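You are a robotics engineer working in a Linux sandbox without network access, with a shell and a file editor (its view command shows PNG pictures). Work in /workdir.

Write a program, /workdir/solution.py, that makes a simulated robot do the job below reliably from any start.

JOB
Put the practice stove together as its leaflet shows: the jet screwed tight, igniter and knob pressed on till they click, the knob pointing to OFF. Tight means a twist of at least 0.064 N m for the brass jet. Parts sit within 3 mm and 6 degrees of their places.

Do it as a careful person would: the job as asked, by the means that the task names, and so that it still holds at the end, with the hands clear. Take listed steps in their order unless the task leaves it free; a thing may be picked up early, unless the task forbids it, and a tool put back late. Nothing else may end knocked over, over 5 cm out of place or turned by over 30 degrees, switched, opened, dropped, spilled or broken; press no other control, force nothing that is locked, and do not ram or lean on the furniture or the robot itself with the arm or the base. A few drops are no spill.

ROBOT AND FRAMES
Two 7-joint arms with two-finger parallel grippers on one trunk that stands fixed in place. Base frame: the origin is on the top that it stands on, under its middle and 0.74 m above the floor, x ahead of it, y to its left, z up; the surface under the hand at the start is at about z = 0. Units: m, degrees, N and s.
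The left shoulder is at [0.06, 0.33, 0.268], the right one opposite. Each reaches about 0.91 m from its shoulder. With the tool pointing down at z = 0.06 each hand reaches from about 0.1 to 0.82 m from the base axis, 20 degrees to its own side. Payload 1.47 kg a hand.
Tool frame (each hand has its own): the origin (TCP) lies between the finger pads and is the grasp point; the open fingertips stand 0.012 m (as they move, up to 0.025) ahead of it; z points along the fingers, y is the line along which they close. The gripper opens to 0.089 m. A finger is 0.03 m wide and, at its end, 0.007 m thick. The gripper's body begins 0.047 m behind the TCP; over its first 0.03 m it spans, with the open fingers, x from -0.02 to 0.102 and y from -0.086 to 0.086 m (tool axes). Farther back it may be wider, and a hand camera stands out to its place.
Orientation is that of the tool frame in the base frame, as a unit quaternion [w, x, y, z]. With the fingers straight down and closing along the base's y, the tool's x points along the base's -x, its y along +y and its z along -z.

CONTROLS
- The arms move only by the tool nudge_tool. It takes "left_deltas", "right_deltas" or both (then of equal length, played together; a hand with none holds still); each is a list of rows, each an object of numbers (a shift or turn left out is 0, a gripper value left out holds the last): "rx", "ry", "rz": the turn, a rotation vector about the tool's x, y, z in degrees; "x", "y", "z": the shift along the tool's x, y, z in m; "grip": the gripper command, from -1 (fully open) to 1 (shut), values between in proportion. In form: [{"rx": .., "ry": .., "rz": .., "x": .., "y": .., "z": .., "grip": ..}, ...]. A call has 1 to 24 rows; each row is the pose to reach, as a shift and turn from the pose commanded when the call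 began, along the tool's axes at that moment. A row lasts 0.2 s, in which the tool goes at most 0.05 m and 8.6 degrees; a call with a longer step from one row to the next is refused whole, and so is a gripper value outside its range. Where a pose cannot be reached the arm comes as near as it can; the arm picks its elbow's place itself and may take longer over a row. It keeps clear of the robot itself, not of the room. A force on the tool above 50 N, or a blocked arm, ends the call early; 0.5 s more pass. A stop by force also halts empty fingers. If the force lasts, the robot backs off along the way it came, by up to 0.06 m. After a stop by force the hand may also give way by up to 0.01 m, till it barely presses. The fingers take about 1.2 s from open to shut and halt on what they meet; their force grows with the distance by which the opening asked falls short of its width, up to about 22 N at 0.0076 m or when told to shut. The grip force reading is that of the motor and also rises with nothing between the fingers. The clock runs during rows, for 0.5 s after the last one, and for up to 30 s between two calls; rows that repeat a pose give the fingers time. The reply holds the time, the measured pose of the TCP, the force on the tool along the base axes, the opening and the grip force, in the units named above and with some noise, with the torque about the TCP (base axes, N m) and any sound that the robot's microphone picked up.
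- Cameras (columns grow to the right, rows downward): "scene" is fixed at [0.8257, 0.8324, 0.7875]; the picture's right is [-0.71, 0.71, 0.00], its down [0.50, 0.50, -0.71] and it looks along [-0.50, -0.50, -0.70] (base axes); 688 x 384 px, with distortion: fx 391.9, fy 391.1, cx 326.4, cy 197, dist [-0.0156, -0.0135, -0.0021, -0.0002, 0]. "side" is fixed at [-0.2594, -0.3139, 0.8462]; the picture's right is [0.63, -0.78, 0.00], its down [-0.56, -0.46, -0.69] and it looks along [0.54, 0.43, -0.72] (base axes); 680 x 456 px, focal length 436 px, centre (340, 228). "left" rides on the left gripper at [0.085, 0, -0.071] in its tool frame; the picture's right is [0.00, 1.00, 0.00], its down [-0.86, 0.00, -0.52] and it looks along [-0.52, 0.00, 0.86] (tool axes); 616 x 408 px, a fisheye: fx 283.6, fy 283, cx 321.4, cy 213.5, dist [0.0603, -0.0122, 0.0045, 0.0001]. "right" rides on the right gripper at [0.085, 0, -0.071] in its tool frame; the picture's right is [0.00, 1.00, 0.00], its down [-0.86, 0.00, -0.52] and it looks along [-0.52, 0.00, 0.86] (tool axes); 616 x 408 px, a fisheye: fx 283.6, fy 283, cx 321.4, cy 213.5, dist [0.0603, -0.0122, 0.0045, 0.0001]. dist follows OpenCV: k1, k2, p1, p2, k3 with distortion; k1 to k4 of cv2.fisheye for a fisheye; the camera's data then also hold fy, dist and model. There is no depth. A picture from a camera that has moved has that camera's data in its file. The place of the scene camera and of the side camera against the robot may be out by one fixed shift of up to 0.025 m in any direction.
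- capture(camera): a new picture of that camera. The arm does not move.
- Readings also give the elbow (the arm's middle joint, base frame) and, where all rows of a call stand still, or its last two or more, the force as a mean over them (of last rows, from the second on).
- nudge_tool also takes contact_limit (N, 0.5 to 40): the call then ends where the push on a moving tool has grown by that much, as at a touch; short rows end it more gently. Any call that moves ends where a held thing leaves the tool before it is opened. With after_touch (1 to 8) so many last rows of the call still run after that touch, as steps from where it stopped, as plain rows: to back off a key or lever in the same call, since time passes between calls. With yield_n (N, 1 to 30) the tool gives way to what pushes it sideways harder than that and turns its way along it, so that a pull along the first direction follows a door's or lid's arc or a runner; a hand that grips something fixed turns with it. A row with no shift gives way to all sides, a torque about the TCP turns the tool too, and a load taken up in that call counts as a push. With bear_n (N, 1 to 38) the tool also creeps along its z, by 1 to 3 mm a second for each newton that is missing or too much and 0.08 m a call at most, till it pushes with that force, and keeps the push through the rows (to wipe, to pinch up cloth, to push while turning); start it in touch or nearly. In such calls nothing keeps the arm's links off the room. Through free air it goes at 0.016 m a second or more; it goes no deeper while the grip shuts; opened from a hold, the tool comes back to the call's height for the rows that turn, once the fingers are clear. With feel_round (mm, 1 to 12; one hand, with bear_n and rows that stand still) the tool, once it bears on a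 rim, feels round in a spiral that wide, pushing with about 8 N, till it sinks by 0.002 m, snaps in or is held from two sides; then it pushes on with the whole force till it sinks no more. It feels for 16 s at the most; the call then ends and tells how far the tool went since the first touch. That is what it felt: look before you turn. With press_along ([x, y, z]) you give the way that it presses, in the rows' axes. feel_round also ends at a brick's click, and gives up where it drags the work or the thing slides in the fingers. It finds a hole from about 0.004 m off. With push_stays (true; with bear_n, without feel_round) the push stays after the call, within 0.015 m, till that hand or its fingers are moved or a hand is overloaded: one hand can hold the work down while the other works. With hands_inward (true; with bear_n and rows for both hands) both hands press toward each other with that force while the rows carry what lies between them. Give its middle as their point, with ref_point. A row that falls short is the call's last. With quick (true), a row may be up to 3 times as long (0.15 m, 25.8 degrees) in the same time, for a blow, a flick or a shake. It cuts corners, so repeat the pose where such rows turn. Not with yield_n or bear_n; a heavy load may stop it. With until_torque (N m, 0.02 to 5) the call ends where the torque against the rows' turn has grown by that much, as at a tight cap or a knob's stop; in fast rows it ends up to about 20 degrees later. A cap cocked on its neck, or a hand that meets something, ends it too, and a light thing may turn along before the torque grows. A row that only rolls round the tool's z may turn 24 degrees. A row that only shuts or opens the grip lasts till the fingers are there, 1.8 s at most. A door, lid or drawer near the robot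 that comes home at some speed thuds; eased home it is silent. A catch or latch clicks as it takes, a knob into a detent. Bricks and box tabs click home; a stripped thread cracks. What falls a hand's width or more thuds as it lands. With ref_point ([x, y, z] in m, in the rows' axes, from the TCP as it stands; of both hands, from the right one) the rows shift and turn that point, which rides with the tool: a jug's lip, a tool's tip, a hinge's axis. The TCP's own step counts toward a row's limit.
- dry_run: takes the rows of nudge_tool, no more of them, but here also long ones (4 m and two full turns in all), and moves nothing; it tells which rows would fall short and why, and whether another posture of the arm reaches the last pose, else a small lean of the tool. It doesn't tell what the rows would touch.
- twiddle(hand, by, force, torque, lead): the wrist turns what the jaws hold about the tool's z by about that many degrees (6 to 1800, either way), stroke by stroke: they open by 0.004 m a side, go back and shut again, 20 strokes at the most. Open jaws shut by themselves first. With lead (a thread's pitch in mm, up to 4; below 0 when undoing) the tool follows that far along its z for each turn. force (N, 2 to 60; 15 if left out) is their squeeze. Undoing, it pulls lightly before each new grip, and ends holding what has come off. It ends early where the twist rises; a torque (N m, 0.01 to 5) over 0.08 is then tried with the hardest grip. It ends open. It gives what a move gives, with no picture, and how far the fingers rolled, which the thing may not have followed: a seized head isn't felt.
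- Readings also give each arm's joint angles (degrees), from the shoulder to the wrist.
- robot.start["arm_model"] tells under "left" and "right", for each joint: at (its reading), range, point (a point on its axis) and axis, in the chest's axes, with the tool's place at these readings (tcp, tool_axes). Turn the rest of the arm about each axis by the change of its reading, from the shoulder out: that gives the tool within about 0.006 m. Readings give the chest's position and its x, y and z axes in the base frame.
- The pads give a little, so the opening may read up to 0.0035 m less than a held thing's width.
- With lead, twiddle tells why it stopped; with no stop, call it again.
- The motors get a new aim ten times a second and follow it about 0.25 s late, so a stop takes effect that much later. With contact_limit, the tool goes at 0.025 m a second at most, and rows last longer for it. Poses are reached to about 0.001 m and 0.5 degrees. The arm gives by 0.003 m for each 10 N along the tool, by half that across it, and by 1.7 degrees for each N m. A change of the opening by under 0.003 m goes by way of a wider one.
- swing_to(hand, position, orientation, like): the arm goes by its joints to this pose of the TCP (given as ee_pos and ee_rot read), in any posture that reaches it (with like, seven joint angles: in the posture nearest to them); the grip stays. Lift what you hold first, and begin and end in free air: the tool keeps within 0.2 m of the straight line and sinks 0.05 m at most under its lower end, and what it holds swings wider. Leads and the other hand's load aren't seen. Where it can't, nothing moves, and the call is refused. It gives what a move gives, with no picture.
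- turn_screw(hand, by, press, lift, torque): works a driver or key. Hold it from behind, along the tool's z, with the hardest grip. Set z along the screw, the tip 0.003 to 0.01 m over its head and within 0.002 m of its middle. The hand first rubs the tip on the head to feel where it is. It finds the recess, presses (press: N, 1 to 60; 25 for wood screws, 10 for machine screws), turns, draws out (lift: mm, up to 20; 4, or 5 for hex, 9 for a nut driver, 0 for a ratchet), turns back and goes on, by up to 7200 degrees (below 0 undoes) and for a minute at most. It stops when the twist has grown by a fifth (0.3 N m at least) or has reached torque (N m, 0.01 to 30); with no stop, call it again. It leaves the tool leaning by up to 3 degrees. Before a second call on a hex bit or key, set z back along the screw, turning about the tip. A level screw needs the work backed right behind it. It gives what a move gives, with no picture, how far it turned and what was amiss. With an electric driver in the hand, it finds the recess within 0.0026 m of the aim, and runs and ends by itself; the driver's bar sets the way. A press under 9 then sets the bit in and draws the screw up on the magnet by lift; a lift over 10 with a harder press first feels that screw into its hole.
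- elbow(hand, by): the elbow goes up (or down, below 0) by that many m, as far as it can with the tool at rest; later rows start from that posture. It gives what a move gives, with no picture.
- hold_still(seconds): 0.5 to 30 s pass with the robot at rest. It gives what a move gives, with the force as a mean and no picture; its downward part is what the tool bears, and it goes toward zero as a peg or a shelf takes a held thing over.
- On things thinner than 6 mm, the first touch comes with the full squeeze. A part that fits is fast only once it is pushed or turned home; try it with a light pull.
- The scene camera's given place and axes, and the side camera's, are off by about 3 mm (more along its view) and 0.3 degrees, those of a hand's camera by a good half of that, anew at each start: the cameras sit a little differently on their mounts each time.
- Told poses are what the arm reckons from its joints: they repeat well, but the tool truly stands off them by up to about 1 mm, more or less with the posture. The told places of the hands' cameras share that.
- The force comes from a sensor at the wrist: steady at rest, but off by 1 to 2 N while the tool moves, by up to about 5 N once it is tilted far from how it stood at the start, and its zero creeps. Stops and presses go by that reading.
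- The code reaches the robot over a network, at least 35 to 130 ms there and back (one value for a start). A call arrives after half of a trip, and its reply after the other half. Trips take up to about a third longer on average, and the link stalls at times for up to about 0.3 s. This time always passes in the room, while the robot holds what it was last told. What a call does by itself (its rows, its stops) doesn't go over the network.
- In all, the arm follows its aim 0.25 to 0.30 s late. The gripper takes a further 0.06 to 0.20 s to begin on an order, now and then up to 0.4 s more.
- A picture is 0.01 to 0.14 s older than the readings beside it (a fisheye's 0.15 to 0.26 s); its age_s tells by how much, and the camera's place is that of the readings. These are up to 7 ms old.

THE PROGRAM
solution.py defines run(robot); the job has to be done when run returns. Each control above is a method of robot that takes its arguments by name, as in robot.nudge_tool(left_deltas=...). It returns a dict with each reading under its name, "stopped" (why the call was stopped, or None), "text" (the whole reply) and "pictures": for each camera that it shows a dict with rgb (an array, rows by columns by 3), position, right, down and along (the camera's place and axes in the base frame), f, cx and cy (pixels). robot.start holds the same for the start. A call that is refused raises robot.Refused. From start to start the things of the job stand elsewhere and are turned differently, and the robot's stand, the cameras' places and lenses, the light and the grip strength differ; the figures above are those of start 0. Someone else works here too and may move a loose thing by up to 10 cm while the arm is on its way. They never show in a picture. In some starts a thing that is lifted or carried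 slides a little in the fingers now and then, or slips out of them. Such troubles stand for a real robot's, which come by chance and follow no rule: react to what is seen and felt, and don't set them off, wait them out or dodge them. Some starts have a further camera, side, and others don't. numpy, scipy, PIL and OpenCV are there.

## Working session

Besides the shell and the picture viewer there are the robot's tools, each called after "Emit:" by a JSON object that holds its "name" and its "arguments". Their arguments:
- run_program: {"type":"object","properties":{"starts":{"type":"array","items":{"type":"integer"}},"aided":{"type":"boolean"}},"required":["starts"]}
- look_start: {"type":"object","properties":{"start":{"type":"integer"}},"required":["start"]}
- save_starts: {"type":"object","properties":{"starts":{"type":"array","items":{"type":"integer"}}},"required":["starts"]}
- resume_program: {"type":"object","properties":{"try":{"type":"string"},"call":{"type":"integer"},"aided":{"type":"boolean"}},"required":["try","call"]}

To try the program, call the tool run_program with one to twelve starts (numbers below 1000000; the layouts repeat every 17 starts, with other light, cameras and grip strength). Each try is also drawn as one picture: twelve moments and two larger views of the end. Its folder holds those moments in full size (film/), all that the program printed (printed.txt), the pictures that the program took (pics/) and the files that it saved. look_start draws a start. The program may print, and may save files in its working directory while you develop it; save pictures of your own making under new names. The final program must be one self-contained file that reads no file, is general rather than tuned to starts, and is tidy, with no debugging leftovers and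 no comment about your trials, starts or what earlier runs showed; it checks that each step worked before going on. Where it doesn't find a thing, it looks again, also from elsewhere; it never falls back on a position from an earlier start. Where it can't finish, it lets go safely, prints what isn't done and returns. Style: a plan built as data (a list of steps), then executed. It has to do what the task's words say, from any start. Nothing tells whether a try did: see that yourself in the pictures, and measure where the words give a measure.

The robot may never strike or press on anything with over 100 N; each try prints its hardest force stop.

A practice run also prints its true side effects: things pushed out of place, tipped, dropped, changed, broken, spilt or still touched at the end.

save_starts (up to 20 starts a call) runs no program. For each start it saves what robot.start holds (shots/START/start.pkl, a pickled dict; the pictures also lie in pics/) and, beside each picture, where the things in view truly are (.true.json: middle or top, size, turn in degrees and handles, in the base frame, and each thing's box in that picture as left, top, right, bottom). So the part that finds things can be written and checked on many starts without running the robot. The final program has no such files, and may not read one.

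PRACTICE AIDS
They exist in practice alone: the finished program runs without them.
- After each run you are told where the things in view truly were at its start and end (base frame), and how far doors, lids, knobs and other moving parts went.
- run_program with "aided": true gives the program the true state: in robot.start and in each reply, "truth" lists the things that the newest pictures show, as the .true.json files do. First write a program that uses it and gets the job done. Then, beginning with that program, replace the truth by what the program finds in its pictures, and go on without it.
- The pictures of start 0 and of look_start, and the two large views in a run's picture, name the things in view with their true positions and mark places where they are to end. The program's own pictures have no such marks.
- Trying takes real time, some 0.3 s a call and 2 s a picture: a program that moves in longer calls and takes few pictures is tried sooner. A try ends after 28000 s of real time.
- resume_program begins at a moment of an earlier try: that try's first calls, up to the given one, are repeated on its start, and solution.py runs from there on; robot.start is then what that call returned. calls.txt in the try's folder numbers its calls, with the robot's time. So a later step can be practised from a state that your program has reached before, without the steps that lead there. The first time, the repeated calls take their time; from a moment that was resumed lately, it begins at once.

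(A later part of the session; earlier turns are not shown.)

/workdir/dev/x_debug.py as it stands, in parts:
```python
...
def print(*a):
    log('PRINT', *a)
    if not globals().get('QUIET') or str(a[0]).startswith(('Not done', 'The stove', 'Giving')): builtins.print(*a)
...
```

```bash
cd /workdir; cat dev/m2.py; cat dev/r1.py; cat dev/h1.py; ls /tmp/m2*; ls runs/019_start34 | head -30; cat runs/019_start34/printed.txt | tail -30
```

```text
# in-hand estimate: dump multi-start results for true and falsified priors
from r1 import *
rng=np.random.default_rng(0); out=[]
for run in sys.argv[2:]:
    t=Try(g,run); L=open(t.dir+'/log.txt').read()
    import re
    for m in re.finditer(r'grip (\d+)_([^_]*)_(\w+) .*?open (\S+) ',L):
        st=t.steps[m[2].replace('-',' ')]; part=st.part
        if part in (DRIP_RING,FLAME_RING,COVER): continue
        v=t.view(int(m[1])); n=TN.get(st.name,st.name.rstrip(' 1234')); c=[x for x in v.r['truth'] if x['name']==n]
        if not c: continue
        x=min(c,key=lambda x:norm(np.array(x['centre'])-v.tool[:3,3]))
        if x['tilt']>1 or norm(np.array(x['centre'])-v.tool[:3,3])>.06: continue
        P=tpose(g,x)
        if part is PRONG: P=moved(P,(0,0,.0003))
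        pads=v.tool@frame((0,0,fingertip(float(m[4])/1000)-.005))
        socks=v.fill([p.points for p in STOVE.pieces[:4]],t.bench.stove,3)
        for case in ('null','small','big'):
            s,a={'null':(0,0),'small':(rng.uniform(.003,.006),rng.uniform(-4,4)),'big':(rng.uniform(.008,.016),rng.uniform(-8,8))}[case]
            if case=='big' and part not in (PRONG,CUP,KNOB,IGNITER): continue
            prior=pads@nudged(rng.normal(size=6)*(.0006,.0002,.0006,.1,.7,.1))@frame(rotation=spin((0,a,0)))@inv(pads)@moved(P,s*UP)
            for mask in (0,1) if part is PRONG and m[3]=='bring' else (0,):
                D=[v.depth(masked=socks if mask else False)]; R=[]
                for slide,turn in itertools.product((0,.005,.01,.015,.02),(0,-8,8)):
                    f=fit([v],D,part.pieces,moved(pads@frame(rotation=spin((0,turn,0)))@inv(pads)@prior,-slide*UP),(.0012,.0005,.002,.6,2.5,3 if part is CUP else .3),6,pads)
                    ch=inv(pads)@f.pose@inv(prior)@pads; e=inv(pads)@f.pose@inv(P)@pads
                    R.append((f.support,f.count,ch[0,3]*1000,ch[2,3]*1000,unspin(ch[:3,:3])[1],norm((f.pose-P)[:2,3])*1000,(f.pose-P)[2,3]*1000,unspin(e[:3,:3])[1]))
                out.append((run,m[1],st.name.rstrip(' 1234'),m[3],case,mask,np.array(R)))
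pickle.dump(out,open(sys.argv[1],'wb'))
# replay the survey of a stored try
from off import *
import resource
g=boot(); globals().update(g); np.set_printoptions(precision=1,suppress=True,linewidth=200)
TN={'igniter':'spark igniter','jet':'brass jet','flame ring':'brass flame ring','crown':'brass crown','knob':'stove knob'}
def raw(t,tag):
    d=pickle.load(open(f'{t.dir}/{tag}.pkl','rb')); t.rig.now.update(d['r']); pic=dict(d['pic']); pic['rgb']=cv2.imdecode(pic['rgb'],1)
    arm=[a for a in t.rig.arms if a.name==d['arm']][0]
    v=View(pic,arm); v.raw=pic['rgb']; v.r=d['r']; v.tag=tag; return v
def versus(t,step,pose,truth=None):
    n=TN.get(step.name,step.name.rstrip(' 1234')); c=[x for x in (truth or t.rig.now['truth']) if x['name']==n]; at=apply(pose,step.part.middle)
    if not c: return 'no truth'
    x=min(c,key=lambda x:norm(np.array(x['centre'])-at))
    return f"{(np.array(x['centre'])-at)*1000} tilt {x['tilt']}/{tilt_of(pose):.0f}"+(f" yaw {wrap(yaw_of(tpose(g,x))-yaw_of(pose)):.1f}" if step.part.symmetry else '')
def survey(run):
    t=Try(g,run); b=t.bench
    over=t.tags('survey_look_over'); rnd=t.tags('survey_look_round')
    t.rig.call=lambda *a,**k: None
    b.look_over=lambda l:[raw(t,x) for x in over]
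    def lr(target,distance,count,arm=None): return [raw(t,rnd.pop(0)) for _ in range(count)]
    b.look_round=lr
    t0=time.time(); b.survey(); t.t=time.time()-t0
    return t
if __name__=='__main__':
  for run in sys.argv[1:]:
    t=survey(run); b=t.bench
    print(run,'%.0fs'%t.t,resource.getrusage(0).ru_maxrss//1000,'MB',b.stove[:2,3]*1000,[ (s.name, versus(t,s,b.poses[s.name],t.robot.start['truth'])[:17] if s.name in b.poses else None) for s in PLAN if s.part is not PRONG],list(b.doubts))
# offline planning test: layouts, optionally with the target moved
from off import *
g=boot(); globals().update(g); np.set_printoptions(precision=0,suppress=True,linewidth=200)
TN={'igniter':'spark igniter','jet':'brass jet','flame ring':'brass flame ring','crown':'brass crown','knob':'stove knob'}
def tp(t):
    n=t['name']; p=tpose(g,t)
    if n=='stove leaflet': p=p@upright(0,-.0965,0,90)
    if n=='prong holder': p=p@upright(yaw=90)
    return p
def world(s):
    rb=shot(s); rig=Rig(rb); b=Bench(rig,PLAN); T={t['name']:tp(t) for t in rb.start['truth']}; G=np.stack(np.meshgrid(np.arange(-.1,.7,.03),np.arange(-.45,.7,.03),0),-1).reshape(-1,3); b.bare_spots=G; b.bare_room=np.minimum(np.minimum(G[:,0]+.1,.7-G[:,0]),np.minimum(G[:,1]+.45,.7-G[:,1]))
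    b.note('stove',STOVE,T['practice stove']); b.note('leaflet',LEAFLET,T['stove leaflet']); b.note('prong holder',HOLDER,T['prong holder'])
    for st in PLAN:
        n=TN.get(st.name,st.name)
        if st.part is PRONG: b.note(st.name,st.part,T['prong holder']@SLOTS[int(st.name[-1])-1])
        elif n in T: b.note(st.name,st.part,T[n])
    log=[]
    def setq(arm,q):
        P=arm.chain.pose(q); rig.now[arm.name+'_joint angles']=q; rig.now[arm.name+'_ee_pos']=P[:3,3]; rig.now[arm.name+'_ee_rot']=np.roll(Rotation.from_matrix(P[:3,:3]).as_quat(),1)
    def call(control,**k):
        if control=='swing_to':
            arm=[a for a in rig.arms if a.name==k['hand']][0]; setq(arm,np.array(k['like'])); log.append(k['position'][2])
        if control=='nudge_tool':
            for a in rig.arms:
                rows=k.get(a.name+'_deltas')
                if rows and 'grip' in rows[-1]: rig.now[a.name+'_opening']=(1-rows[-1]['grip'])/2*FULL_OPENING
        return dict(stopped=None,text='')
    rig.call=call
    for a in rig.arms: setq(a,a.rest)
    return rig,b,None,log
def do(rig,b,W,log,st):
    out=''; W=Fitter(b,st)
    for k in range(3):
        e=W.hover(); e.grip=e.planned; arm=e.arm; lean=180-tilt_of(e.grip); P=b.forget(st.name)
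        rig.now[arm.name+'_opening']=e.hold.width; arm.take(st.part.balls(e.grip)); del log[:]
        ok=arm.travel(e.end) or arm.go_to_any([moved(e.goal@e.grip,(st.entry+.035)*UP)]) is not None; arm.take(None)
        if not ok: raise Trouble('no carry')
        out+=arm.name[0]+('F' if e.posture[5]<0 else '')+(f'[lean {lean:.0f} from {P[:2,3]*1000}]' if not e.to_seat or lean>1 else '')+f'{(max(log)-(arm.pose[2,3] if e.to_seat else 0))*100:.0f}/{len(log)} '
        b.note(st.name,st.part,e.goal)
        if e.to_seat: b.seated[st]=inv(b.stove)@e.goal; return out
    raise Trouble('loop')
if __name__=='__main__':
  for s in map(int,sys.argv[1:]):
    rig,b,W,log=world(s); t0=time.time(); out=[]
    for st in PLAN:
        if st.name not in b.poses: out.append(st.name+' unseen'); continue
        P=b.poses[st.name]
        try: out.append(do(rig,b,W,log,st))
        except Trouble as e:
            out.append(f'**{st.name} {P[:2,3]*1000}: {e}**'); P=b.seats(st)[0]; b.note(st.name,st.part,P); b.seated[st]=inv(b.stove)@P
    print(s,'%.0fs'%(time.time()-t0),'|'.join(out),flush=True)
/tmp/m2a.pkl
/tmp/m2b.pkl
001_survey_look_over.pkl
002_survey_look_over.pkl
003_survey_look_over.pkl
004_survey_look_over.pkl
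005_survey_look_over.pkl
006_survey_look_over.pkl
007_survey_look_over.pkl
008_survey_look_over.pkl
009_survey_calibrate.pkl
010_survey_calibrate.pkl
011_survey_calibrate.pkl
012_survey_calibrate.pkl
013_survey_calibrate.pkl
014_survey_calibrate.pkl
015_survey_calibrate.pkl
016_survey_calibrate.pkl
017_igniter_pick.pkl
018_igniter_pick.pkl
019_igniter_pick.pkl
020_igniter_bring.pkl
021_jet_pick.pkl
022_jet_pick.pkl
023_jet_pick.pkl
024_jet_bring.pkl
025_jet_close_in.pkl
026_jet_close_in.pkl
027_jet_close_in.pkl
028_jet_pick.pkl
029_jet_pick.pkl
030_jet_bring.pkl
burner cup: it slipped out of the fingers
burner cup: it does not go in
burner cup: it slipped out of the fingers
pan prong 4: it does not go in
The stove is put together.
```

```bash
cd /workdir; for r in runs/019_*; do echo $r; awk '/===== drip/,/===== burner/' $r/log.txt | grep -E "insert|SITS|grip|plan" | cut -c1-200; done
```

```text
runs/019_start34
[189 332s]  plan left seat from [549. 649.   0.] q [-29.  18.   0. 119.   0.  44. -59.] [ 36. -25.   0. 151.   0.  54.  36.] lean 0
[197 346s]  plan left seat from [550.3 648.3   0. ] q [-29.  18.   0. 118.   0.  44. -59.] [ 36. -25.   0. 151.   0.  54.  36.] lean 0
[207 359s]  grip 033_drip-ring_pick 0.72/761 max 0.72 open 2.0 moved [-2.2  0.6  3.4] [-1.8 -0.3 -0.9] | truth-est [-0.5  0.8  2.1] tilt 2 vs 1.9
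[217 371s]  grip 034_drip-ring_bring 0.50/759 max 0.50 open 2.0 moved [ 0.7  0.6 -1.1] [-0.8  0.   0.3] | truth-est [-0.3  0.9 -0.1] tilt 2 vs 2.5
[221 379s]  insert True [ 0.3 -0.3  1.9]
[230 390s]  SITS True 0.75/1738 key 0.50 [-0.3  0.1  0.2] tilt 0.2 yaw -0.0 | truth-est [-0.2  0.8  0.4] tilt 0 vs 0.0
runs/019_start35
[184 366s]  plan left seat from [432. 487.   0.] q [-11.  -4.   0. 146.   0.  37. -11.] [ 61. -24.   0. 150.   0.  54.  61.] lean 0
[190 374s]  plan left seat from [431.1 487.9   0. ] q [-11.  -4.   0. 147.   0.  37. -11.] [ 61. -24.   0. 150.   0.  54.  61.] lean 0
[200 387s]  grip 033_drip-ring_pick 0.66/794 max 0.66 open 4.4 moved [-0.3  1.   1.7] [-1.1 -0.2 -0.1] | truth-est [0.1 0.8 0.9] tilt 1 vs 1.3
[209 397s]  grip 034_drip-ring_bring 0.51/791 max 0.51 open 4.4 moved [-0.7 -0.6  0.7] [-0.8  0.  -0.1] | truth-est [0.3 0.1 0.5] tilt 1 vs 1.5
[214 406s]  insert True [-0.6 -0.5  1.4]
[223 417s]  SITS True 0.70/1769 key 0.50 [-0.2 -0.7  0.4] tilt 0.3 yaw -0.0 | truth-est [ 0.4 -0.8  0.4] tilt 0 vs 0.0
runs/019_start36
[267 465s]  plan left seat from [561. 472.   0.] q [ -7.  24.   0. 108.   0.  47.  23.] [ 48. -12.   0. 139.   0.  52.  48.] lean 0
[273 475s]  plan left seat from [559.  470.4   0. ] q [ -7.  24.   0. 109.   0.  47.  23.] [ 48. -12.   0. 139.   0.  52.  48.] lean 0
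[283 488s]  grip 042_drip-ring_pick 0.69/796 max 0.80 open 1.6 moved [-0.6 -0.   6. ] [-3.4 -0.2 -0.1] | truth-est [2.  0.4 1.1] tilt 3 vs 3.4
[293 500s]  grip 043_drip-ring_bring 0.62/787 max 0.62 open 1.6 moved [ 0.6  0.8 -1.2] [-0.4  0.2  0.1] | truth-est [1.  0.3 0.6] tilt 3 vs 3.9
[297 507s]  insert True [0.5 0.5 4. ]
[306 519s]  SITS False 0.74/1778 key 0.50 [0.6 0.3 2.6] tilt 1.7 yaw -0.0 | truth-est [2.3 0.3 3.4] tilt 2 vs 0.0
[315 532s]  SITS False 0.76/2658 key 0.50 [0.6 0.2 2.3] tilt 1.9 yaw -0.0 | truth-est [2.3 0.4 3.4] tilt 2 vs 0.0
[324 544s]  plan right seat from [319.  129.6  71.8] q [ 69.   8.   0. 118.   2.  54. -23.] [ 70.   8.   0. 118.   0.  55. -21.] lean 0
[339 570s]  grip 053_drip-ring_pick 0.59/709 max 0.59 open 1.1 moved [ 0.9 -0.2  1.7] [ 1.4 -0.4 -0.3] | truth-est [-0.2 -0.8  0.5] tilt 3 vs 3.0
[342 573s]  grip 054_drip-ring_bring 0.53/712 max 0.54 open 1.1 moved [ 0.1 -0.1 -0.4] [ 0.5 -0.4 -0.1] | truth-est [-0.2 -0.7  0.3] tilt 2 vs 2.4
[346 581s]  insert True [ 0.2 -0.   1.5]
[355 594s]  SITS True 0.74/1728 key 0.50 [-0.1 -0.1  0.7] tilt 0.1 yaw 0.0 | truth-est [ 0.8 -0.   0.4] tilt 0 vs 0.0
runs/019_start37
[167 330s]  plan left seat from [480. 493.   0.] q [ -14.   18.    0.  118.   -0.   44. -134.] [  48.  -11.    0.  139.    0.   52. -132.] lean 0
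[172 337s]  plan left seat from [479.2 491.    0. ] q [ -13.   18.    0.  118.   -0.   44. -133.] [  48.  -11.    0.  139.    0.   52. -132.] lean 0
[182 349s]  grip 033_drip-ring_pick 0.66/691 max 0.66 open 4.3 moved [-0.8  0.1  1.8] [ 0.9 -0.3  0.5] | truth-est [ 0.9 -1.   1.2] tilt 1 vs 1.1
[190 359s]  grip 034_drip-ring_bring 0.45/695 max 0.46 open 4.3 moved [-0.1 -0.3  0.2] [ 0.4  0.1 -0. ] | truth-est [-0.7 -0.1  1. ] tilt 1 vs 1.6
[194 367s]  insert True [-0.3 -0.2  0. ]
[203 378s]  SITS True 0.77/1794 key 0.50 [-0.1 -0.4  0.7] tilt 0.2 yaw -0.0 | truth-est [-0.3 -0.5  0.4] tilt 0 vs 0.0
runs/019_start38
[244 426s]  plan left seat from [489. 514.   0.] q [-13.   7.   0. 134.   0.  39. -13.] [ 48. -11.   0. 139.   0.  52.  48.] lean 0
[249 433s]  plan left seat from [488.6 512.5   0. ] q [-13.   7.   0. 134.   0.  39. -13.] [ 48. -11.   0. 139.   0.  52.  48.] lean 0
[258 445s]  grip 041_drip-ring_pick 0.72/813 max 0.72 open 3.3 moved [-2.4 -0.2  0.6] [-0.3 -0.3 -0.9] | truth-est [-0.5 -0.5  0.6] tilt 1 vs 0.5
[265 453s]  grip 042_drip-ring_bring 0.46/823 max 0.46 open 3.3 moved [ 0.5 -0.3  1. ] [-0.9  0.3  0.1] | truth-est [-1.  -0.4  0.4] tilt 1 vs 1.4
[269 461s]  insert True [0.3 0.6 0.4]
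[278 474s]  SITS True 0.73/1788 key 0.50 [-0.4  0.1  0.4] tilt 0.1 yaw -0.0 | truth-est [-0.4 -0.3  0.4] tilt 0 vs 0.0
runs/019_start43
[135 257s]  plan left seat from [465. 520.   0.] q [-31.  -5.   0. 148.   0.  37.  59.] [ 23. -34.   0. 158.   0.  57.  23.] lean 0
[144 270s]  plan left seat from [463.1 519.9   0. ] q [-31.  -5.   0. 148.   0.  37.  59.] [ 23. -34.   0. 158.   0.  57.  23.] lean 0
[154 282s]  grip 027_drip-ring_pick 0.73/682 max 0.73 open 3.2 moved [-1.  -0.9  0.8] [1.6 0.2 0.4] | truth-est [ 0.9 -1.3 -0.2] tilt 1 vs 1.6
[161 290s]  grip 028_drip-ring_bring 0.41/680 max 0.42 open 3.2 moved [-0.   0.7  1.4] [ 0.6 -0.6 -0.2] | truth-est [-0.6 -0.1  0. ] tilt 2 vs 2.2
[163 296s]  insert True [0.2 0.5 2.4]
[172 308s]  SITS False 0.69/1745 key 0.50 [-0.3 -0.6  2.6] tilt 1.3 yaw -0.0 | truth-est [-0.9 -0.5  3.4] tilt 2 vs 0.0
[181 321s]  SITS False 0.68/2615 key 0.50 [-0.3 -0.5  2.3] tilt 1.5 yaw -0.0 | truth-est [-1.  -0.4  3.4] tilt 2 vs 0.0
[190 334s]  plan left seat from [319.5 130.6  72.5] q [  48.  -12.    0.  142.   -0.   49. -133.] [  48.  -11.    0.  139.    0.   52. -132.] lean 0
[201 351s]  grip 038_drip-ring_pick 0.43/678 max 0.43 open 3.2 moved [-0.8  0.1  1.1] [1.3 0.1 0.3] | truth-est [ 0.9 -0.1  0.1] tilt 2 vs 2.5
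[204 354s]  grip 039_drip-ring_bring 0.48/690 max 0.48 open 3.2 moved [-0.3  0.5  1.2] [ 0.1 -0.9  0. ] | truth-est [ 0.3 -0.3  0.9] tilt 1 vs 1.8
[208 362s]  insert True [-0.2 -0.2 -0.3]
[217 373s]  SITS True 0.70/1734 key 0.50 [ 0.1 -0.5  0.9] tilt 0.1 yaw -0.0 | truth-est [ 0.  -0.4  0.4] tilt 0 vs 0.0
runs/019_start44
[127 267s]  plan left seat from [543. 406.   0.] q [ -0.   7.   0. 134.  -0.  39. -30.] [ 60. -20.   0. 147.  -0.  53. -29.] lean 0
[133 276s]  plan left seat from [541.9 405.8   0. ] q [ -0.   6.   0. 134.  -0.  39. -30.] [ 60. -20.   0. 147.  -0.  53. -29.] lean 0
[143 289s]  grip 027_drip-ring_pick 0.69/769 max 0.70 open 3.6 moved [-1.7  0.4  2.6] [-1.2 -0.4 -0.6] | truth-est [ 0.8 -1.6  1.5] tilt 1 vs 1.0
[156 311s]  plan left seat from [467.4 334.    0. ] q [ -1.  15.   0. 122.  -0.  43. -90.] [  56.    3.    0.  123.   -0.   54. -123.] lean 0
[167 328s]  grip 032_drip-ring_pick 0.65/726 max 0.66 open 1.2 moved [-1.7  0.2  2.3] [1.8 0.1 0.7] | truth-est [1.7 0.5 0.8] tilt 2 vs 1.8
[175 338s]  grip 033_drip-ring_bring 0.50/730 max 0.50 open 1.2 moved [ 1.3 -0.6 -0.2] [ 0.1 -0.2 -0.4] | truth-est [ 2.3 -0.5  0.4] tilt 2 vs 1.9
[179 347s]  insert True [0.6 0.2 0.4]
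[188 358s]  SITS False 0.64/1770 key 0.50 [0.9 1.1 2.3] tilt 1.4 yaw -0.0 | truth-est [ 1.9 -1.1  3.4] tilt 2 vs 0.0
[197 371s]  SITS False 0.65/2655 key 0.50 [0.9 1.  2.8] tilt 2.3 yaw -0.0 | truth-est [ 2.  -1.1  3.4] tilt 2 vs 0.0
[206 383s]  plan left seat from [319.6  29.6  72.6] q [ 39. -20.   0. 147.   0.  54.  39.] [ 39. -22.   0. 149.  -0.  53.  40.] lean 0
[217 401s]  grip 043_drip-ring_pick 0.55/731 max 0.55 open 1.2 moved [-0.3  0.2  2.1] [ 1.9  0.1 -0. ] | truth-est [-0.1 -0.1  0. ] tilt 4 vs 3.5
[220 404s]  grip 044_drip-ring_bring 0.49/730 max 0.49 open 1.2 moved [ 0.1 -0.5 -0.4] [-0.4 -0.4 -0.2] | truth-est [ 0.6 -0.6  0.8] tilt 2 vs 1.3
[224 412s]  insert True [0.7 0.2 0.2]
[233 424s]  SITS True 0.70/1767 key 0.50 [-0.1 -0.1 -0.2] tilt 0.4 yaw 0.0 | truth-est [ 0.7 -0.4  0.4] tilt 0 vs 0.0
runs/019_start45
[129 256s]  plan left seat from [579. 616.   0.] q [-21.  26.   0. 107.   0.  48. -21.] [ 36. -25.   0. 151.   0.  54.  36.] lean 0
[137 268s]  plan left seat from [576.7 613.4   0. ] q [-21.  25.   0. 107.   0.  48. -21.] [ 36. -25.   0. 151.   0.  54.  36.] lean 0
[147 281s]  grip 027_drip-ring_pick 0.68/761 max 0.68 open 4.0 moved [-0.2  0.4  1.4] [-1.1  0.1 -0.3] | truth-est [ 0.6 -0.6  0.1] tilt 1 vs 1.2
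[156 291s]  grip 028_drip-ring_bring 0.46/764 max 0.46 open 4.4 moved [ 0.2 -0.2  0.3] [-0.9 -0.2  0.1] | truth-est [ 0.  -0.2 -0.2] tilt 1 vs 1.8
[160 299s]  insert True [-0.1 -0.4  1.3]
[169 310s]  SITS True 0.70/1734 key 0.50 [-0.3 -0.4  0.5] tilt 0.4 yaw -0.0 | truth-est [-0.3 -1.5  0.4] tilt 0 vs 0.0
```

```bash
cd /workdir; sed -n '292,300p' runs/019_start36/calls.txt | cut -c1-250; sed -n '160,166p' runs/019_start43/calls.txt | cut -c1-250; sed -n '174,182p' runs/019_start44/calls.txt | cut -c1-250; cat dev/x_t.py | head -40; ls runs/019_start36 | grep -v pkl
```

```text
292 499.9 s hold_still
293 499.9 s capture
294 501.6 s nudge_tool
295 502.4 s nudge_tool
296 503.2 s nudge_tool
297 507.4 s nudge_tool
298 508.8 s nudge_tool
299 510.8 s nudge_tool
300 512.8 s nudge_tool
160 290.2 s hold_still
161 290.3 s capture
162 292.0 s nudge_tool
163 296.3 s nudge_tool
164 297.7 s nudge_tool
165 299.6 s nudge_tool
166 301.4 s nudge_tool
174 338.2 s hold_still
175 338.3 s capture
176 340.7 s nudge_tool
177 341.6 s nudge_tool
178 342.4 s nudge_tool
179 347.0 s nudge_tool
180 348.1 s nudge_tool
181 349.9 s nudge_tool
182 352.0 s nudge_tool
np.set_printoptions(precision=3,suppress=True,linewidth=200)
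def selfgap(arm,q,balls):
    c,r=arm.chain.balls(q[None],balls); c=c[0]
    D=norm(c[FIRST_OUTER:,None]-c[LOWER_ARM],axis=-1)-r[FIRST_OUTER:,None]-r[LOWER_ARM]
    i,j=np.unravel_index(D.argmin(),D.shape); return '%.0f mm ball %d vs %d'%(D.min()*1000,i+FIRST_OUTER,LOWER_ARM[j])
def swing(arm,q):
    pose=arm.chain.pose(q)
    try:
        arm.rig.call("swing_to", hand=arm.name, position=pose[:3, 3].tolist(), orientation=np.roll(Rotation.from_matrix(pose[:3, :3]).as_quat(), 1).tolist(), like=q.tolist()); return True
    except arm.rig.robot.Refused as e: return str(e)[:60]
def run(robot):
    import pickle
    st=pickle.load(open('/workdir/runs/016_start4/start.pkl','rb')) if 'arm_model' not in robot.start else None
    if st: robot.start['arm_model']=st['arm_model']
    rig=Rig(robot); arm=rig.arms[0]; rig.solids['stove']=STOVE.solids(upright(.32,.13)); L=open('log.txt','w')
    rig.solids['cup']=CUP.solids(upright(.306,.386))
    home=arm.posture; balls=hand_balls(.027); rng=np.random.default_rng(0)
    print('home',home,file=L)
    n=0
    for (x,y,z) in [(.162,.271,.09),(.162,.271,.14),(.175,.26,.09),(.19,.27,.09),(.16,.33,.09),(.15,.42,.09)]:
        poses=[tool_pose((x,y,z),a) for a in range(0,360,45)]
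        Q,I=arm.chain.postures_for(poses,wrists=(165,))
        c,r=arm.chain.balls(Q,balls); ok=np.min([ (s.distance(c[:,FIRST_MOVING:])-r[FIRST_MOVING:]).min(1) for s in rig.obstacles()],0)>0.012
        ok&=(Q[:,5]<0)&(Q[:,4]>0)&(arm.clearance(Q,balls,[])>-0.008)
        Q=Q[ok]; rng.shuffle(Q)
        for q in Q[:6]:
            up,good=arm.chain.solve(np.array([moved(arm.chain.pose(q),(0.26-z)*UP)]),[q]); 
            if not good[0] or arm.clearance(up,balls,rig.obstacles())[0]<0.004: continue
            if not arm.travel(up[0]): print('  no way to above',up[0].round(0),selfgap(arm,up[0],balls),file=L,flush=True); continue
            rows=arm.rows_to(arm.chain.pose(q),0.05)
            d=robot.dry_run(left_deltas=rows)['text'][:300]
            res=swing(arm,q)
            print((x,y,z),q.round(0),selfgap(arm,q,balls),res,(arm.posture-q).round(0) if res is True else '','| dry:',d.replace('\n',' '),file=L,flush=True)
            if res is True: swing(arm,up[0])
calls.txt
film
film.png
log.txt
pics
printed.txt
solution.py
```

```bash
cd /workdir; cp solution.py dev/solution_019.py; cat > solution.py <<'E'
import numpy as np
def ring(r):
    return [(t['centre'], t['tilt']) for t in r.get('truth') or [] if t['name'] in ('drip ring','practice stove')]
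def run(robot):
    s=robot.start
    print('start', s['left_ee_pos'], s['left_force'], s['left_opening'])
    print(ring(robot.capture(camera='left')))
    r=robot.nudge_tool(left_deltas=[{}]*2, bear_n=4, feel_round=3)
    print(r['text'][:900])
    print(ring(robot.capture(camera='left')))
    r=robot.nudge_tool(left_deltas=[{'grip':1-2*0.009/0.089}])
    r=robot.nudge_tool(left_deltas=[{'z':-0.01*i} for i in range(1,6)])
    print(ring(robot.capture(camera='left')))
E
```

```text
(no output)
```

Emit:
{"name": "resume_program", "arguments": {"try": "019_start43", "call": 163, "aided": true}}

```text
start 43: the program ran to its end; ended at 318 s after 6 calls; force stops 0; side effects: none; picture: runs/020_start43/film.png
truly, at the start (base frame, m): drip ring middle [0.464, 0.519, 0.007], turned -164.0 degrees; burner cup middle [0.276, 0.36, 0.018], turned -14.0 degrees; brass flame ring middle [0.165, 0.484, 0.009], turned 2.0 degrees; flame ring cover middle [0.076, -0.134, 0.006], turned 0.0 degrees; brass crown middle [0.379, -0.17, 0.011], turned -141.0 degrees; crown cap middle [0.302, -0.283, 0.007], turned 114.0 degrees; pan prong middle [0.523, -0.172, 0.044], turned 176.0 degrees; pan prong middle [0.52, -0.222, 0.044], turned 176.0 degrees; pan prong middle [0.517, -0.272, 0.044], turned 176.0 degrees; pan prong middle [0.513, -0.322, 0.044], turned 176.0 degrees; brass jet middle [0.133, 0.198, 0.008], turned -57.0 degrees; spark igniter middle [0.308, 0.273, 0.017], turned 143.0 degrees; stove knob middle [0.175, -0.18, 0.014], turned 9.0 degrees; prong holder middle [0.512, -0.246, 0.018], turned -94.0 degrees; practice stove middle [0.32, 0.074, 0.047], turned -90.0 degrees; stove leaflet middle [0.614, 0.107, 0.133], turned -86.0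 degrees
truly, at the end (base frame, m): drip ring middle [0.32, 0.13, 0.077], turned 106.0 degrees; burner cup middle [0.276, 0.36, 0.018], turned -14.0 degrees; brass flame ring middle [0.165, 0.484, 0.009], turned 2.0 degrees; flame ring cover middle [0.076, -0.134, 0.006], turned 0.0 degrees; brass crown middle [0.379, -0.17, 0.011], turned -141.0 degrees; crown cap middle [0.302, -0.283, 0.007], turned 114.0 degrees; pan prong middle [0.523, -0.172, 0.044], turned 176.0 degrees; pan prong middle [0.52, -0.222, 0.044], turned 176.0 degrees; pan prong middle [0.517, -0.272, 0.044], turned 176.0 degrees; pan prong middle [0.513, -0.322, 0.044], turned 176.0 degrees; brass jet middle [0.32, 0.13, 0.078], turned 58.0 degrees; spark igniter middle [0.373, 0.13, 0.087], turned 143.0 degrees; stove knob middle [0.175, -0.18, 0.014], turned 9.0 degrees; practice stove middle [0.32, 0.074, 0.047], turned -90.0 degrees; stove leaflet middle [0.614, 0.107, 0.133], turned -86.0 degrees; prong holder middle [0.512, -0.246, 0.018], turned -94.0 degrees
start [0.321, 0.218, 0.1024] [-0.3, 0.4, 0.3] 0.0032
[([0.319, 0.13, 0.082], 3), ([0.32, 0.074, 0.047], 0)]
clock: 313.9
left_ee_pos: [0.3195, 0.2167, 0.1007]
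left_ee_rot: [0.014, 1.0, 0.013, 0.005]
left_force: [3.8, 10.0, 3.8]
left_mean force: [-0.16, 0.08, 2.7]
left_torque: [0.17, -0.06, 0.17]
left_opening: 0.0028
left_gripper_force: 24.9
left_joint angles: [21.9, -25.8, 1.1, 165.0, 2.6, 39.7, 22.4]
left_elbow: [-0.0151, 0.3589, 0.5549]
right_ee_pos: [0.3071, -0.5019, 0.3083]
right_ee_rot: [0.001, 0.887, 0.461, 0.0]
right_force: [-0.2, 0.2, -0.1]
right_mean force: [-0.13, 0.25, -0.16]
right_torque: [-0.04, -0.03, 0.0]
right_opening: 0.0228
right_gripper_force: 0.1
right_joint angles: [-33.9, -35.2, -0.7, 135.2, -0.4, 80.0, -89.3]
right_elbow: [-0.0448, -0.2599, 0.538]
left joints allow a turn about the tool's z of: [250.0, -200.0]
the left tool went since the first touch: [-0.0017, -0.0013, -0.0006]
chest position: [-0.0001, 0.0, 0.268]
chest axes: [[1.0, 0.0, 0.0], [0.0, 1.0, 0.0], [0.0, 0.
[([0.32, 0.129, 0.077], 0), ([0.32, 0.074, 0.047], 0)]
[([0.32, 0.13, 0.077], 0), ([0.32, 0.074, 0.047], 0)]
```

Emit:
{"name": "resume_program", "arguments": {"try": "019_start44", "call": 179, "aided": true}}

```text
start 44: the program ran to its end; ended at 367 s after 6 calls; force stops 0; side effects: none; picture: runs/021_start44/film.png
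truly, at the start (base frame, m): drip ring middle [0.543, 0.405, 0.007], turned 154.0 degrees; burner cup middle [0.262, 0.228, 0.018], turned -127.0 degrees; brass flame ring middle [0.233, 0.45, 0.009], turned -126.0 degrees; flame ring cover middle [0.353, -0.406, 0.006], turned -147.0 degrees; brass crown middle [0.564, -0.506, 0.011], turned -1.0 degrees; crown cap middle [0.151, -0.039, 0.007], turned 114.0 degrees; pan prong middle [0.52, -0.281, 0.044], turned 180.0 degrees; pan prong middle [0.52, -0.331, 0.044], turned 180.0 degrees; pan prong middle [0.52, -0.381, 0.044], turned 180.0 degrees; pan prong middle [0.519, -0.431, 0.044], turned 180.0 degrees; brass jet middle [0.353, 0.332, 0.008], turned -153.0 degrees; spark igniter middle [0.426, 0.18, 0.017], turned 46.0 degrees; stove knob middle [0.41, -0.261, 0.014], turned -175.0 degrees; stove leaflet middle [0.602, -0.017, 0.133], turned -83.0 degrees; practice stove middle [0.32, -0.026, 0.047], turned -90.0 degrees; prong holder middle [0.513, -0.356, 0.018], turned -90.0 degrees
truly, at the end (base frame, m): drip ring middle [0.32, 0.03, 0.077], turned 52.0 degrees; burner cup middle [0.262, 0.228, 0.018], turned -127.0 degrees; brass flame ring middle [0.233, 0.45, 0.009], turned -126.0 degrees; flame ring cover middle [0.353, -0.406, 0.006], turned -147.0 degrees; brass crown middle [0.564, -0.506, 0.011], turned -1.0 degrees; crown cap middle [0.151, -0.039, 0.007], turned 114.0 degrees; pan prong middle [0.52, -0.281, 0.044], turned 180.0 degrees; pan prong middle [0.52, -0.331, 0.044], turned 180.0 degrees; pan prong middle [0.52, -0.381, 0.044], turned 180.0 degrees; pan prong middle [0.519, -0.431, 0.044], turned 180.0 degrees; brass jet middle [0.32, 0.03, 0.078], turned 120.0 degrees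; spark igniter middle [0.373, 0.03, 0.087], turned 16.0 degrees; stove knob middle [0.41, -0.261, 0.014], turned -175.0 degrees; practice stove middle [0.32, -0.026, 0.047], turned -90.0 degrees; stove leaflet middle [0.602, -0.017, 0.133], turned -83.0 degrees; prong holder middle [0.513, -0.356, 0.018], turned -90.0 degrees
start [0.3197, -0.0576, 0.0999] [-0.5, 0.1, 0.6] 0.0012
[([0.321, 0.029, 0.082], 3), ([0.32, -0.026, 0.047], 0)]
clock: 363.6
left_ee_pos: [0.312, -0.0554, 0.0997]
left_ee_rot: [-0.001, 0.038, 0.999, 0.004]
left_force: [-3.4, -1.4, -0.7]
left_mean force: [-0.88, 0.09, 2.9]
left_torque: [-0.05, -0.07, 0.16]
left_opening: 0.0012
left_gripper_force: 24.0
left_joint angles: [39.1, 9.7, 18.1, 128.5, -4.8, 42.7, -124.0]
left_elbow: [0.1259, 0.2548, 0.5481]
right_ee_pos: [0.3076, -0.5016, 0.308]
right_ee_rot: [-0.001, 0.887, 0.463, 0.0]
right_force: [0.2, 0.1, 0.3]
right_mean force: [0.04, -0.01, 0.41]
right_torque: [-0.01, 0.02, 0.01]
right_opening: 0.0231
right_gripper_force: 0.1
right_joint angles: [-33.9, -35.0, -0.6, 135.0, -0.4, 80.1, -89.5]
right_elbow: [-0.044, -0.261, 0.538]
left joints allow a turn about the tool's z of: [50.0, -300.0]
the left tool went since the first touch: [-0.0078, 0.0023, 0.0]
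chest position: [0.0, 0.0001, 0.2679]
chest axes: [[1.0, 0.0, 0.0], [0.0, 1.0, 0.0], [0.0, 0.0, 1
[([0.32, 0.03, 0.077], 0), ([0.32, -0.026, 0.047], 0)]
[([0.32, 0.03, 0.077], 0), ([0.32, -0.026, 0.047], 0)]
```

Emit:
{"name": "resume_program", "arguments": {"try": "019_start36", "call": 297, "aided": true}}

```text
start 36: the program ran to its end; ended at 520 s after 6 calls; force stops 0; side effects: none; picture: runs/022_start36/film.png
truly, at the start (base frame, m): drip ring middle [0.56, 0.471, 0.007], turned 176.0 degrees; burner cup middle [0.276, 0.32, 0.018], turned 13.0 degrees; brass flame ring middle [0.332, 0.475, 0.009], turned -159.0 degrees; flame ring cover middle [0.323, -0.224, 0.006], turned -121.0 degrees; brass crown middle [0.333, -0.368, 0.011], turned 158.0 degrees; crown cap middle [0.379, -0.467, 0.007], turned 112.0 degrees; pan prong middle [0.478, -0.16, 0.044], turned 177.0 degrees; pan prong middle [0.475, -0.21, 0.044], turned 177.0 degrees; pan prong middle [0.472, -0.26, 0.044], turned 177.0 degrees; pan prong middle [0.469, -0.31, 0.044], turned 177.0 degrees; brass jet middle [0.13, 0.237, 0.008], turned -179.0 degrees; spark igniter middle [0.138, 0.399, 0.017], turned 167.0 degrees; stove knob middle [0.09, -0.231, 0.014], turned 113.0 degrees; practice stove middle [0.32, 0.074, 0.047], turned -90.0 degrees; stove leaflet middle [0.577, 0.1, 0.133], turned -89.0 degrees; prong holder middle [0.468, -0.234, 0.018], turned -93.0 degrees
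truly, at the end (base frame, m): drip ring middle [0.32, 0.13, 0.077], turned 144.0 degrees; burner cup middle [0.276, 0.32, 0.018], turned 13.0 degrees; brass flame ring middle [0.332, 0.475, 0.009], turned -159.0 degrees; flame ring cover middle [0.323, -0.224, 0.006], turned -121.0 degrees; brass crown middle [0.333, -0.368, 0.011], turned 158.0 degrees; crown cap middle [0.379, -0.467, 0.007], turned 112.0 degrees; pan prong middle [0.478, -0.16, 0.044], turned 177.0 degrees; pan prong middle [0.475, -0.21, 0.044], turned 177.0 degrees; pan prong middle [0.472, -0.26, 0.044], turned 177.0 degrees; pan prong middle [0.469, -0.31, 0.044], turned 177.0 degrees; brass jet middle [0.32, 0.13, 0.078], turned 120.0 degrees; spark igniter middle [0.373, 0.13, 0.087], turned -133.0 degrees; stove knob middle [0.09, -0.231, 0.014], turned 113.0 degrees; practice stove middle [0.32, 0.074, 0.047], turned -90.0 degrees; stove leaflet middle [0.577, 0.1, 0.133], turned -89.0 degrees; prong holder middle [0.468, -0.234, 0.018], turned -93.0 degrees
start [0.3188, 0.0419, 0.1014] [1.1, -0.1, 0.5] 0.0016
[([0.32, 0.13, 0.078], 1), ([0.32, 0.074, 0.047], 0)]
clock: 516.0
left_ee_pos: [0.3146, 0.042, 0.1013]
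left_ee_rot: [-0.033, 0.999, -0.019, 0.002]
left_force: [4.4, -0.2, 2.7]
left_mean force: [0.94, -0.11, 2.98]
left_torque: [-0.06, 0.21, -0.27]
left_opening: 0.0016
left_gripper_force: 19.8
left_joint angles: [45.9, -2.4, 3.7, 142.3, -3.6, 42.9, 50.2]
left_elbow: [0.0849, 0.2991, 0.563]
right_ee_pos: [0.307, -0.5027, 0.3082]
right_ee_rot: [0.0, 0.887, 0.462, -0.001]
right_force: [-0.2, 0.0, -0.3]
right_mean force: [-0.13, -0.06, -0.38]
right_torque: [0.0, -0.03, 0.01]
right_opening: 0.0273
right_gripper_force: 0.1
right_joint angles: [-33.7, -35.0, -0.9, 134.9, -0.6, 80.1, -89.5]
right_elbow: [-0.044, -0.2609, 0.538]
left joints allow a turn about the tool's z of: [220.0, -120.0]
the left tool went since the first touch: [-0.0042, 0.0002, 0.0]
chest position: [-0.0, -0.0, 0.268]
chest axes: [[1.0, 0.0, 0.0], [0.0, 1.0, 0.0], [0.0, 0.0, 1.
[([0.32, 0.13, 0.078], 0), ([0.32, 0.074, 0.047], 0)]
[([0.32, 0.13, 0.077], 0), ([0.32, 0.074, 0.047], 0)]
```

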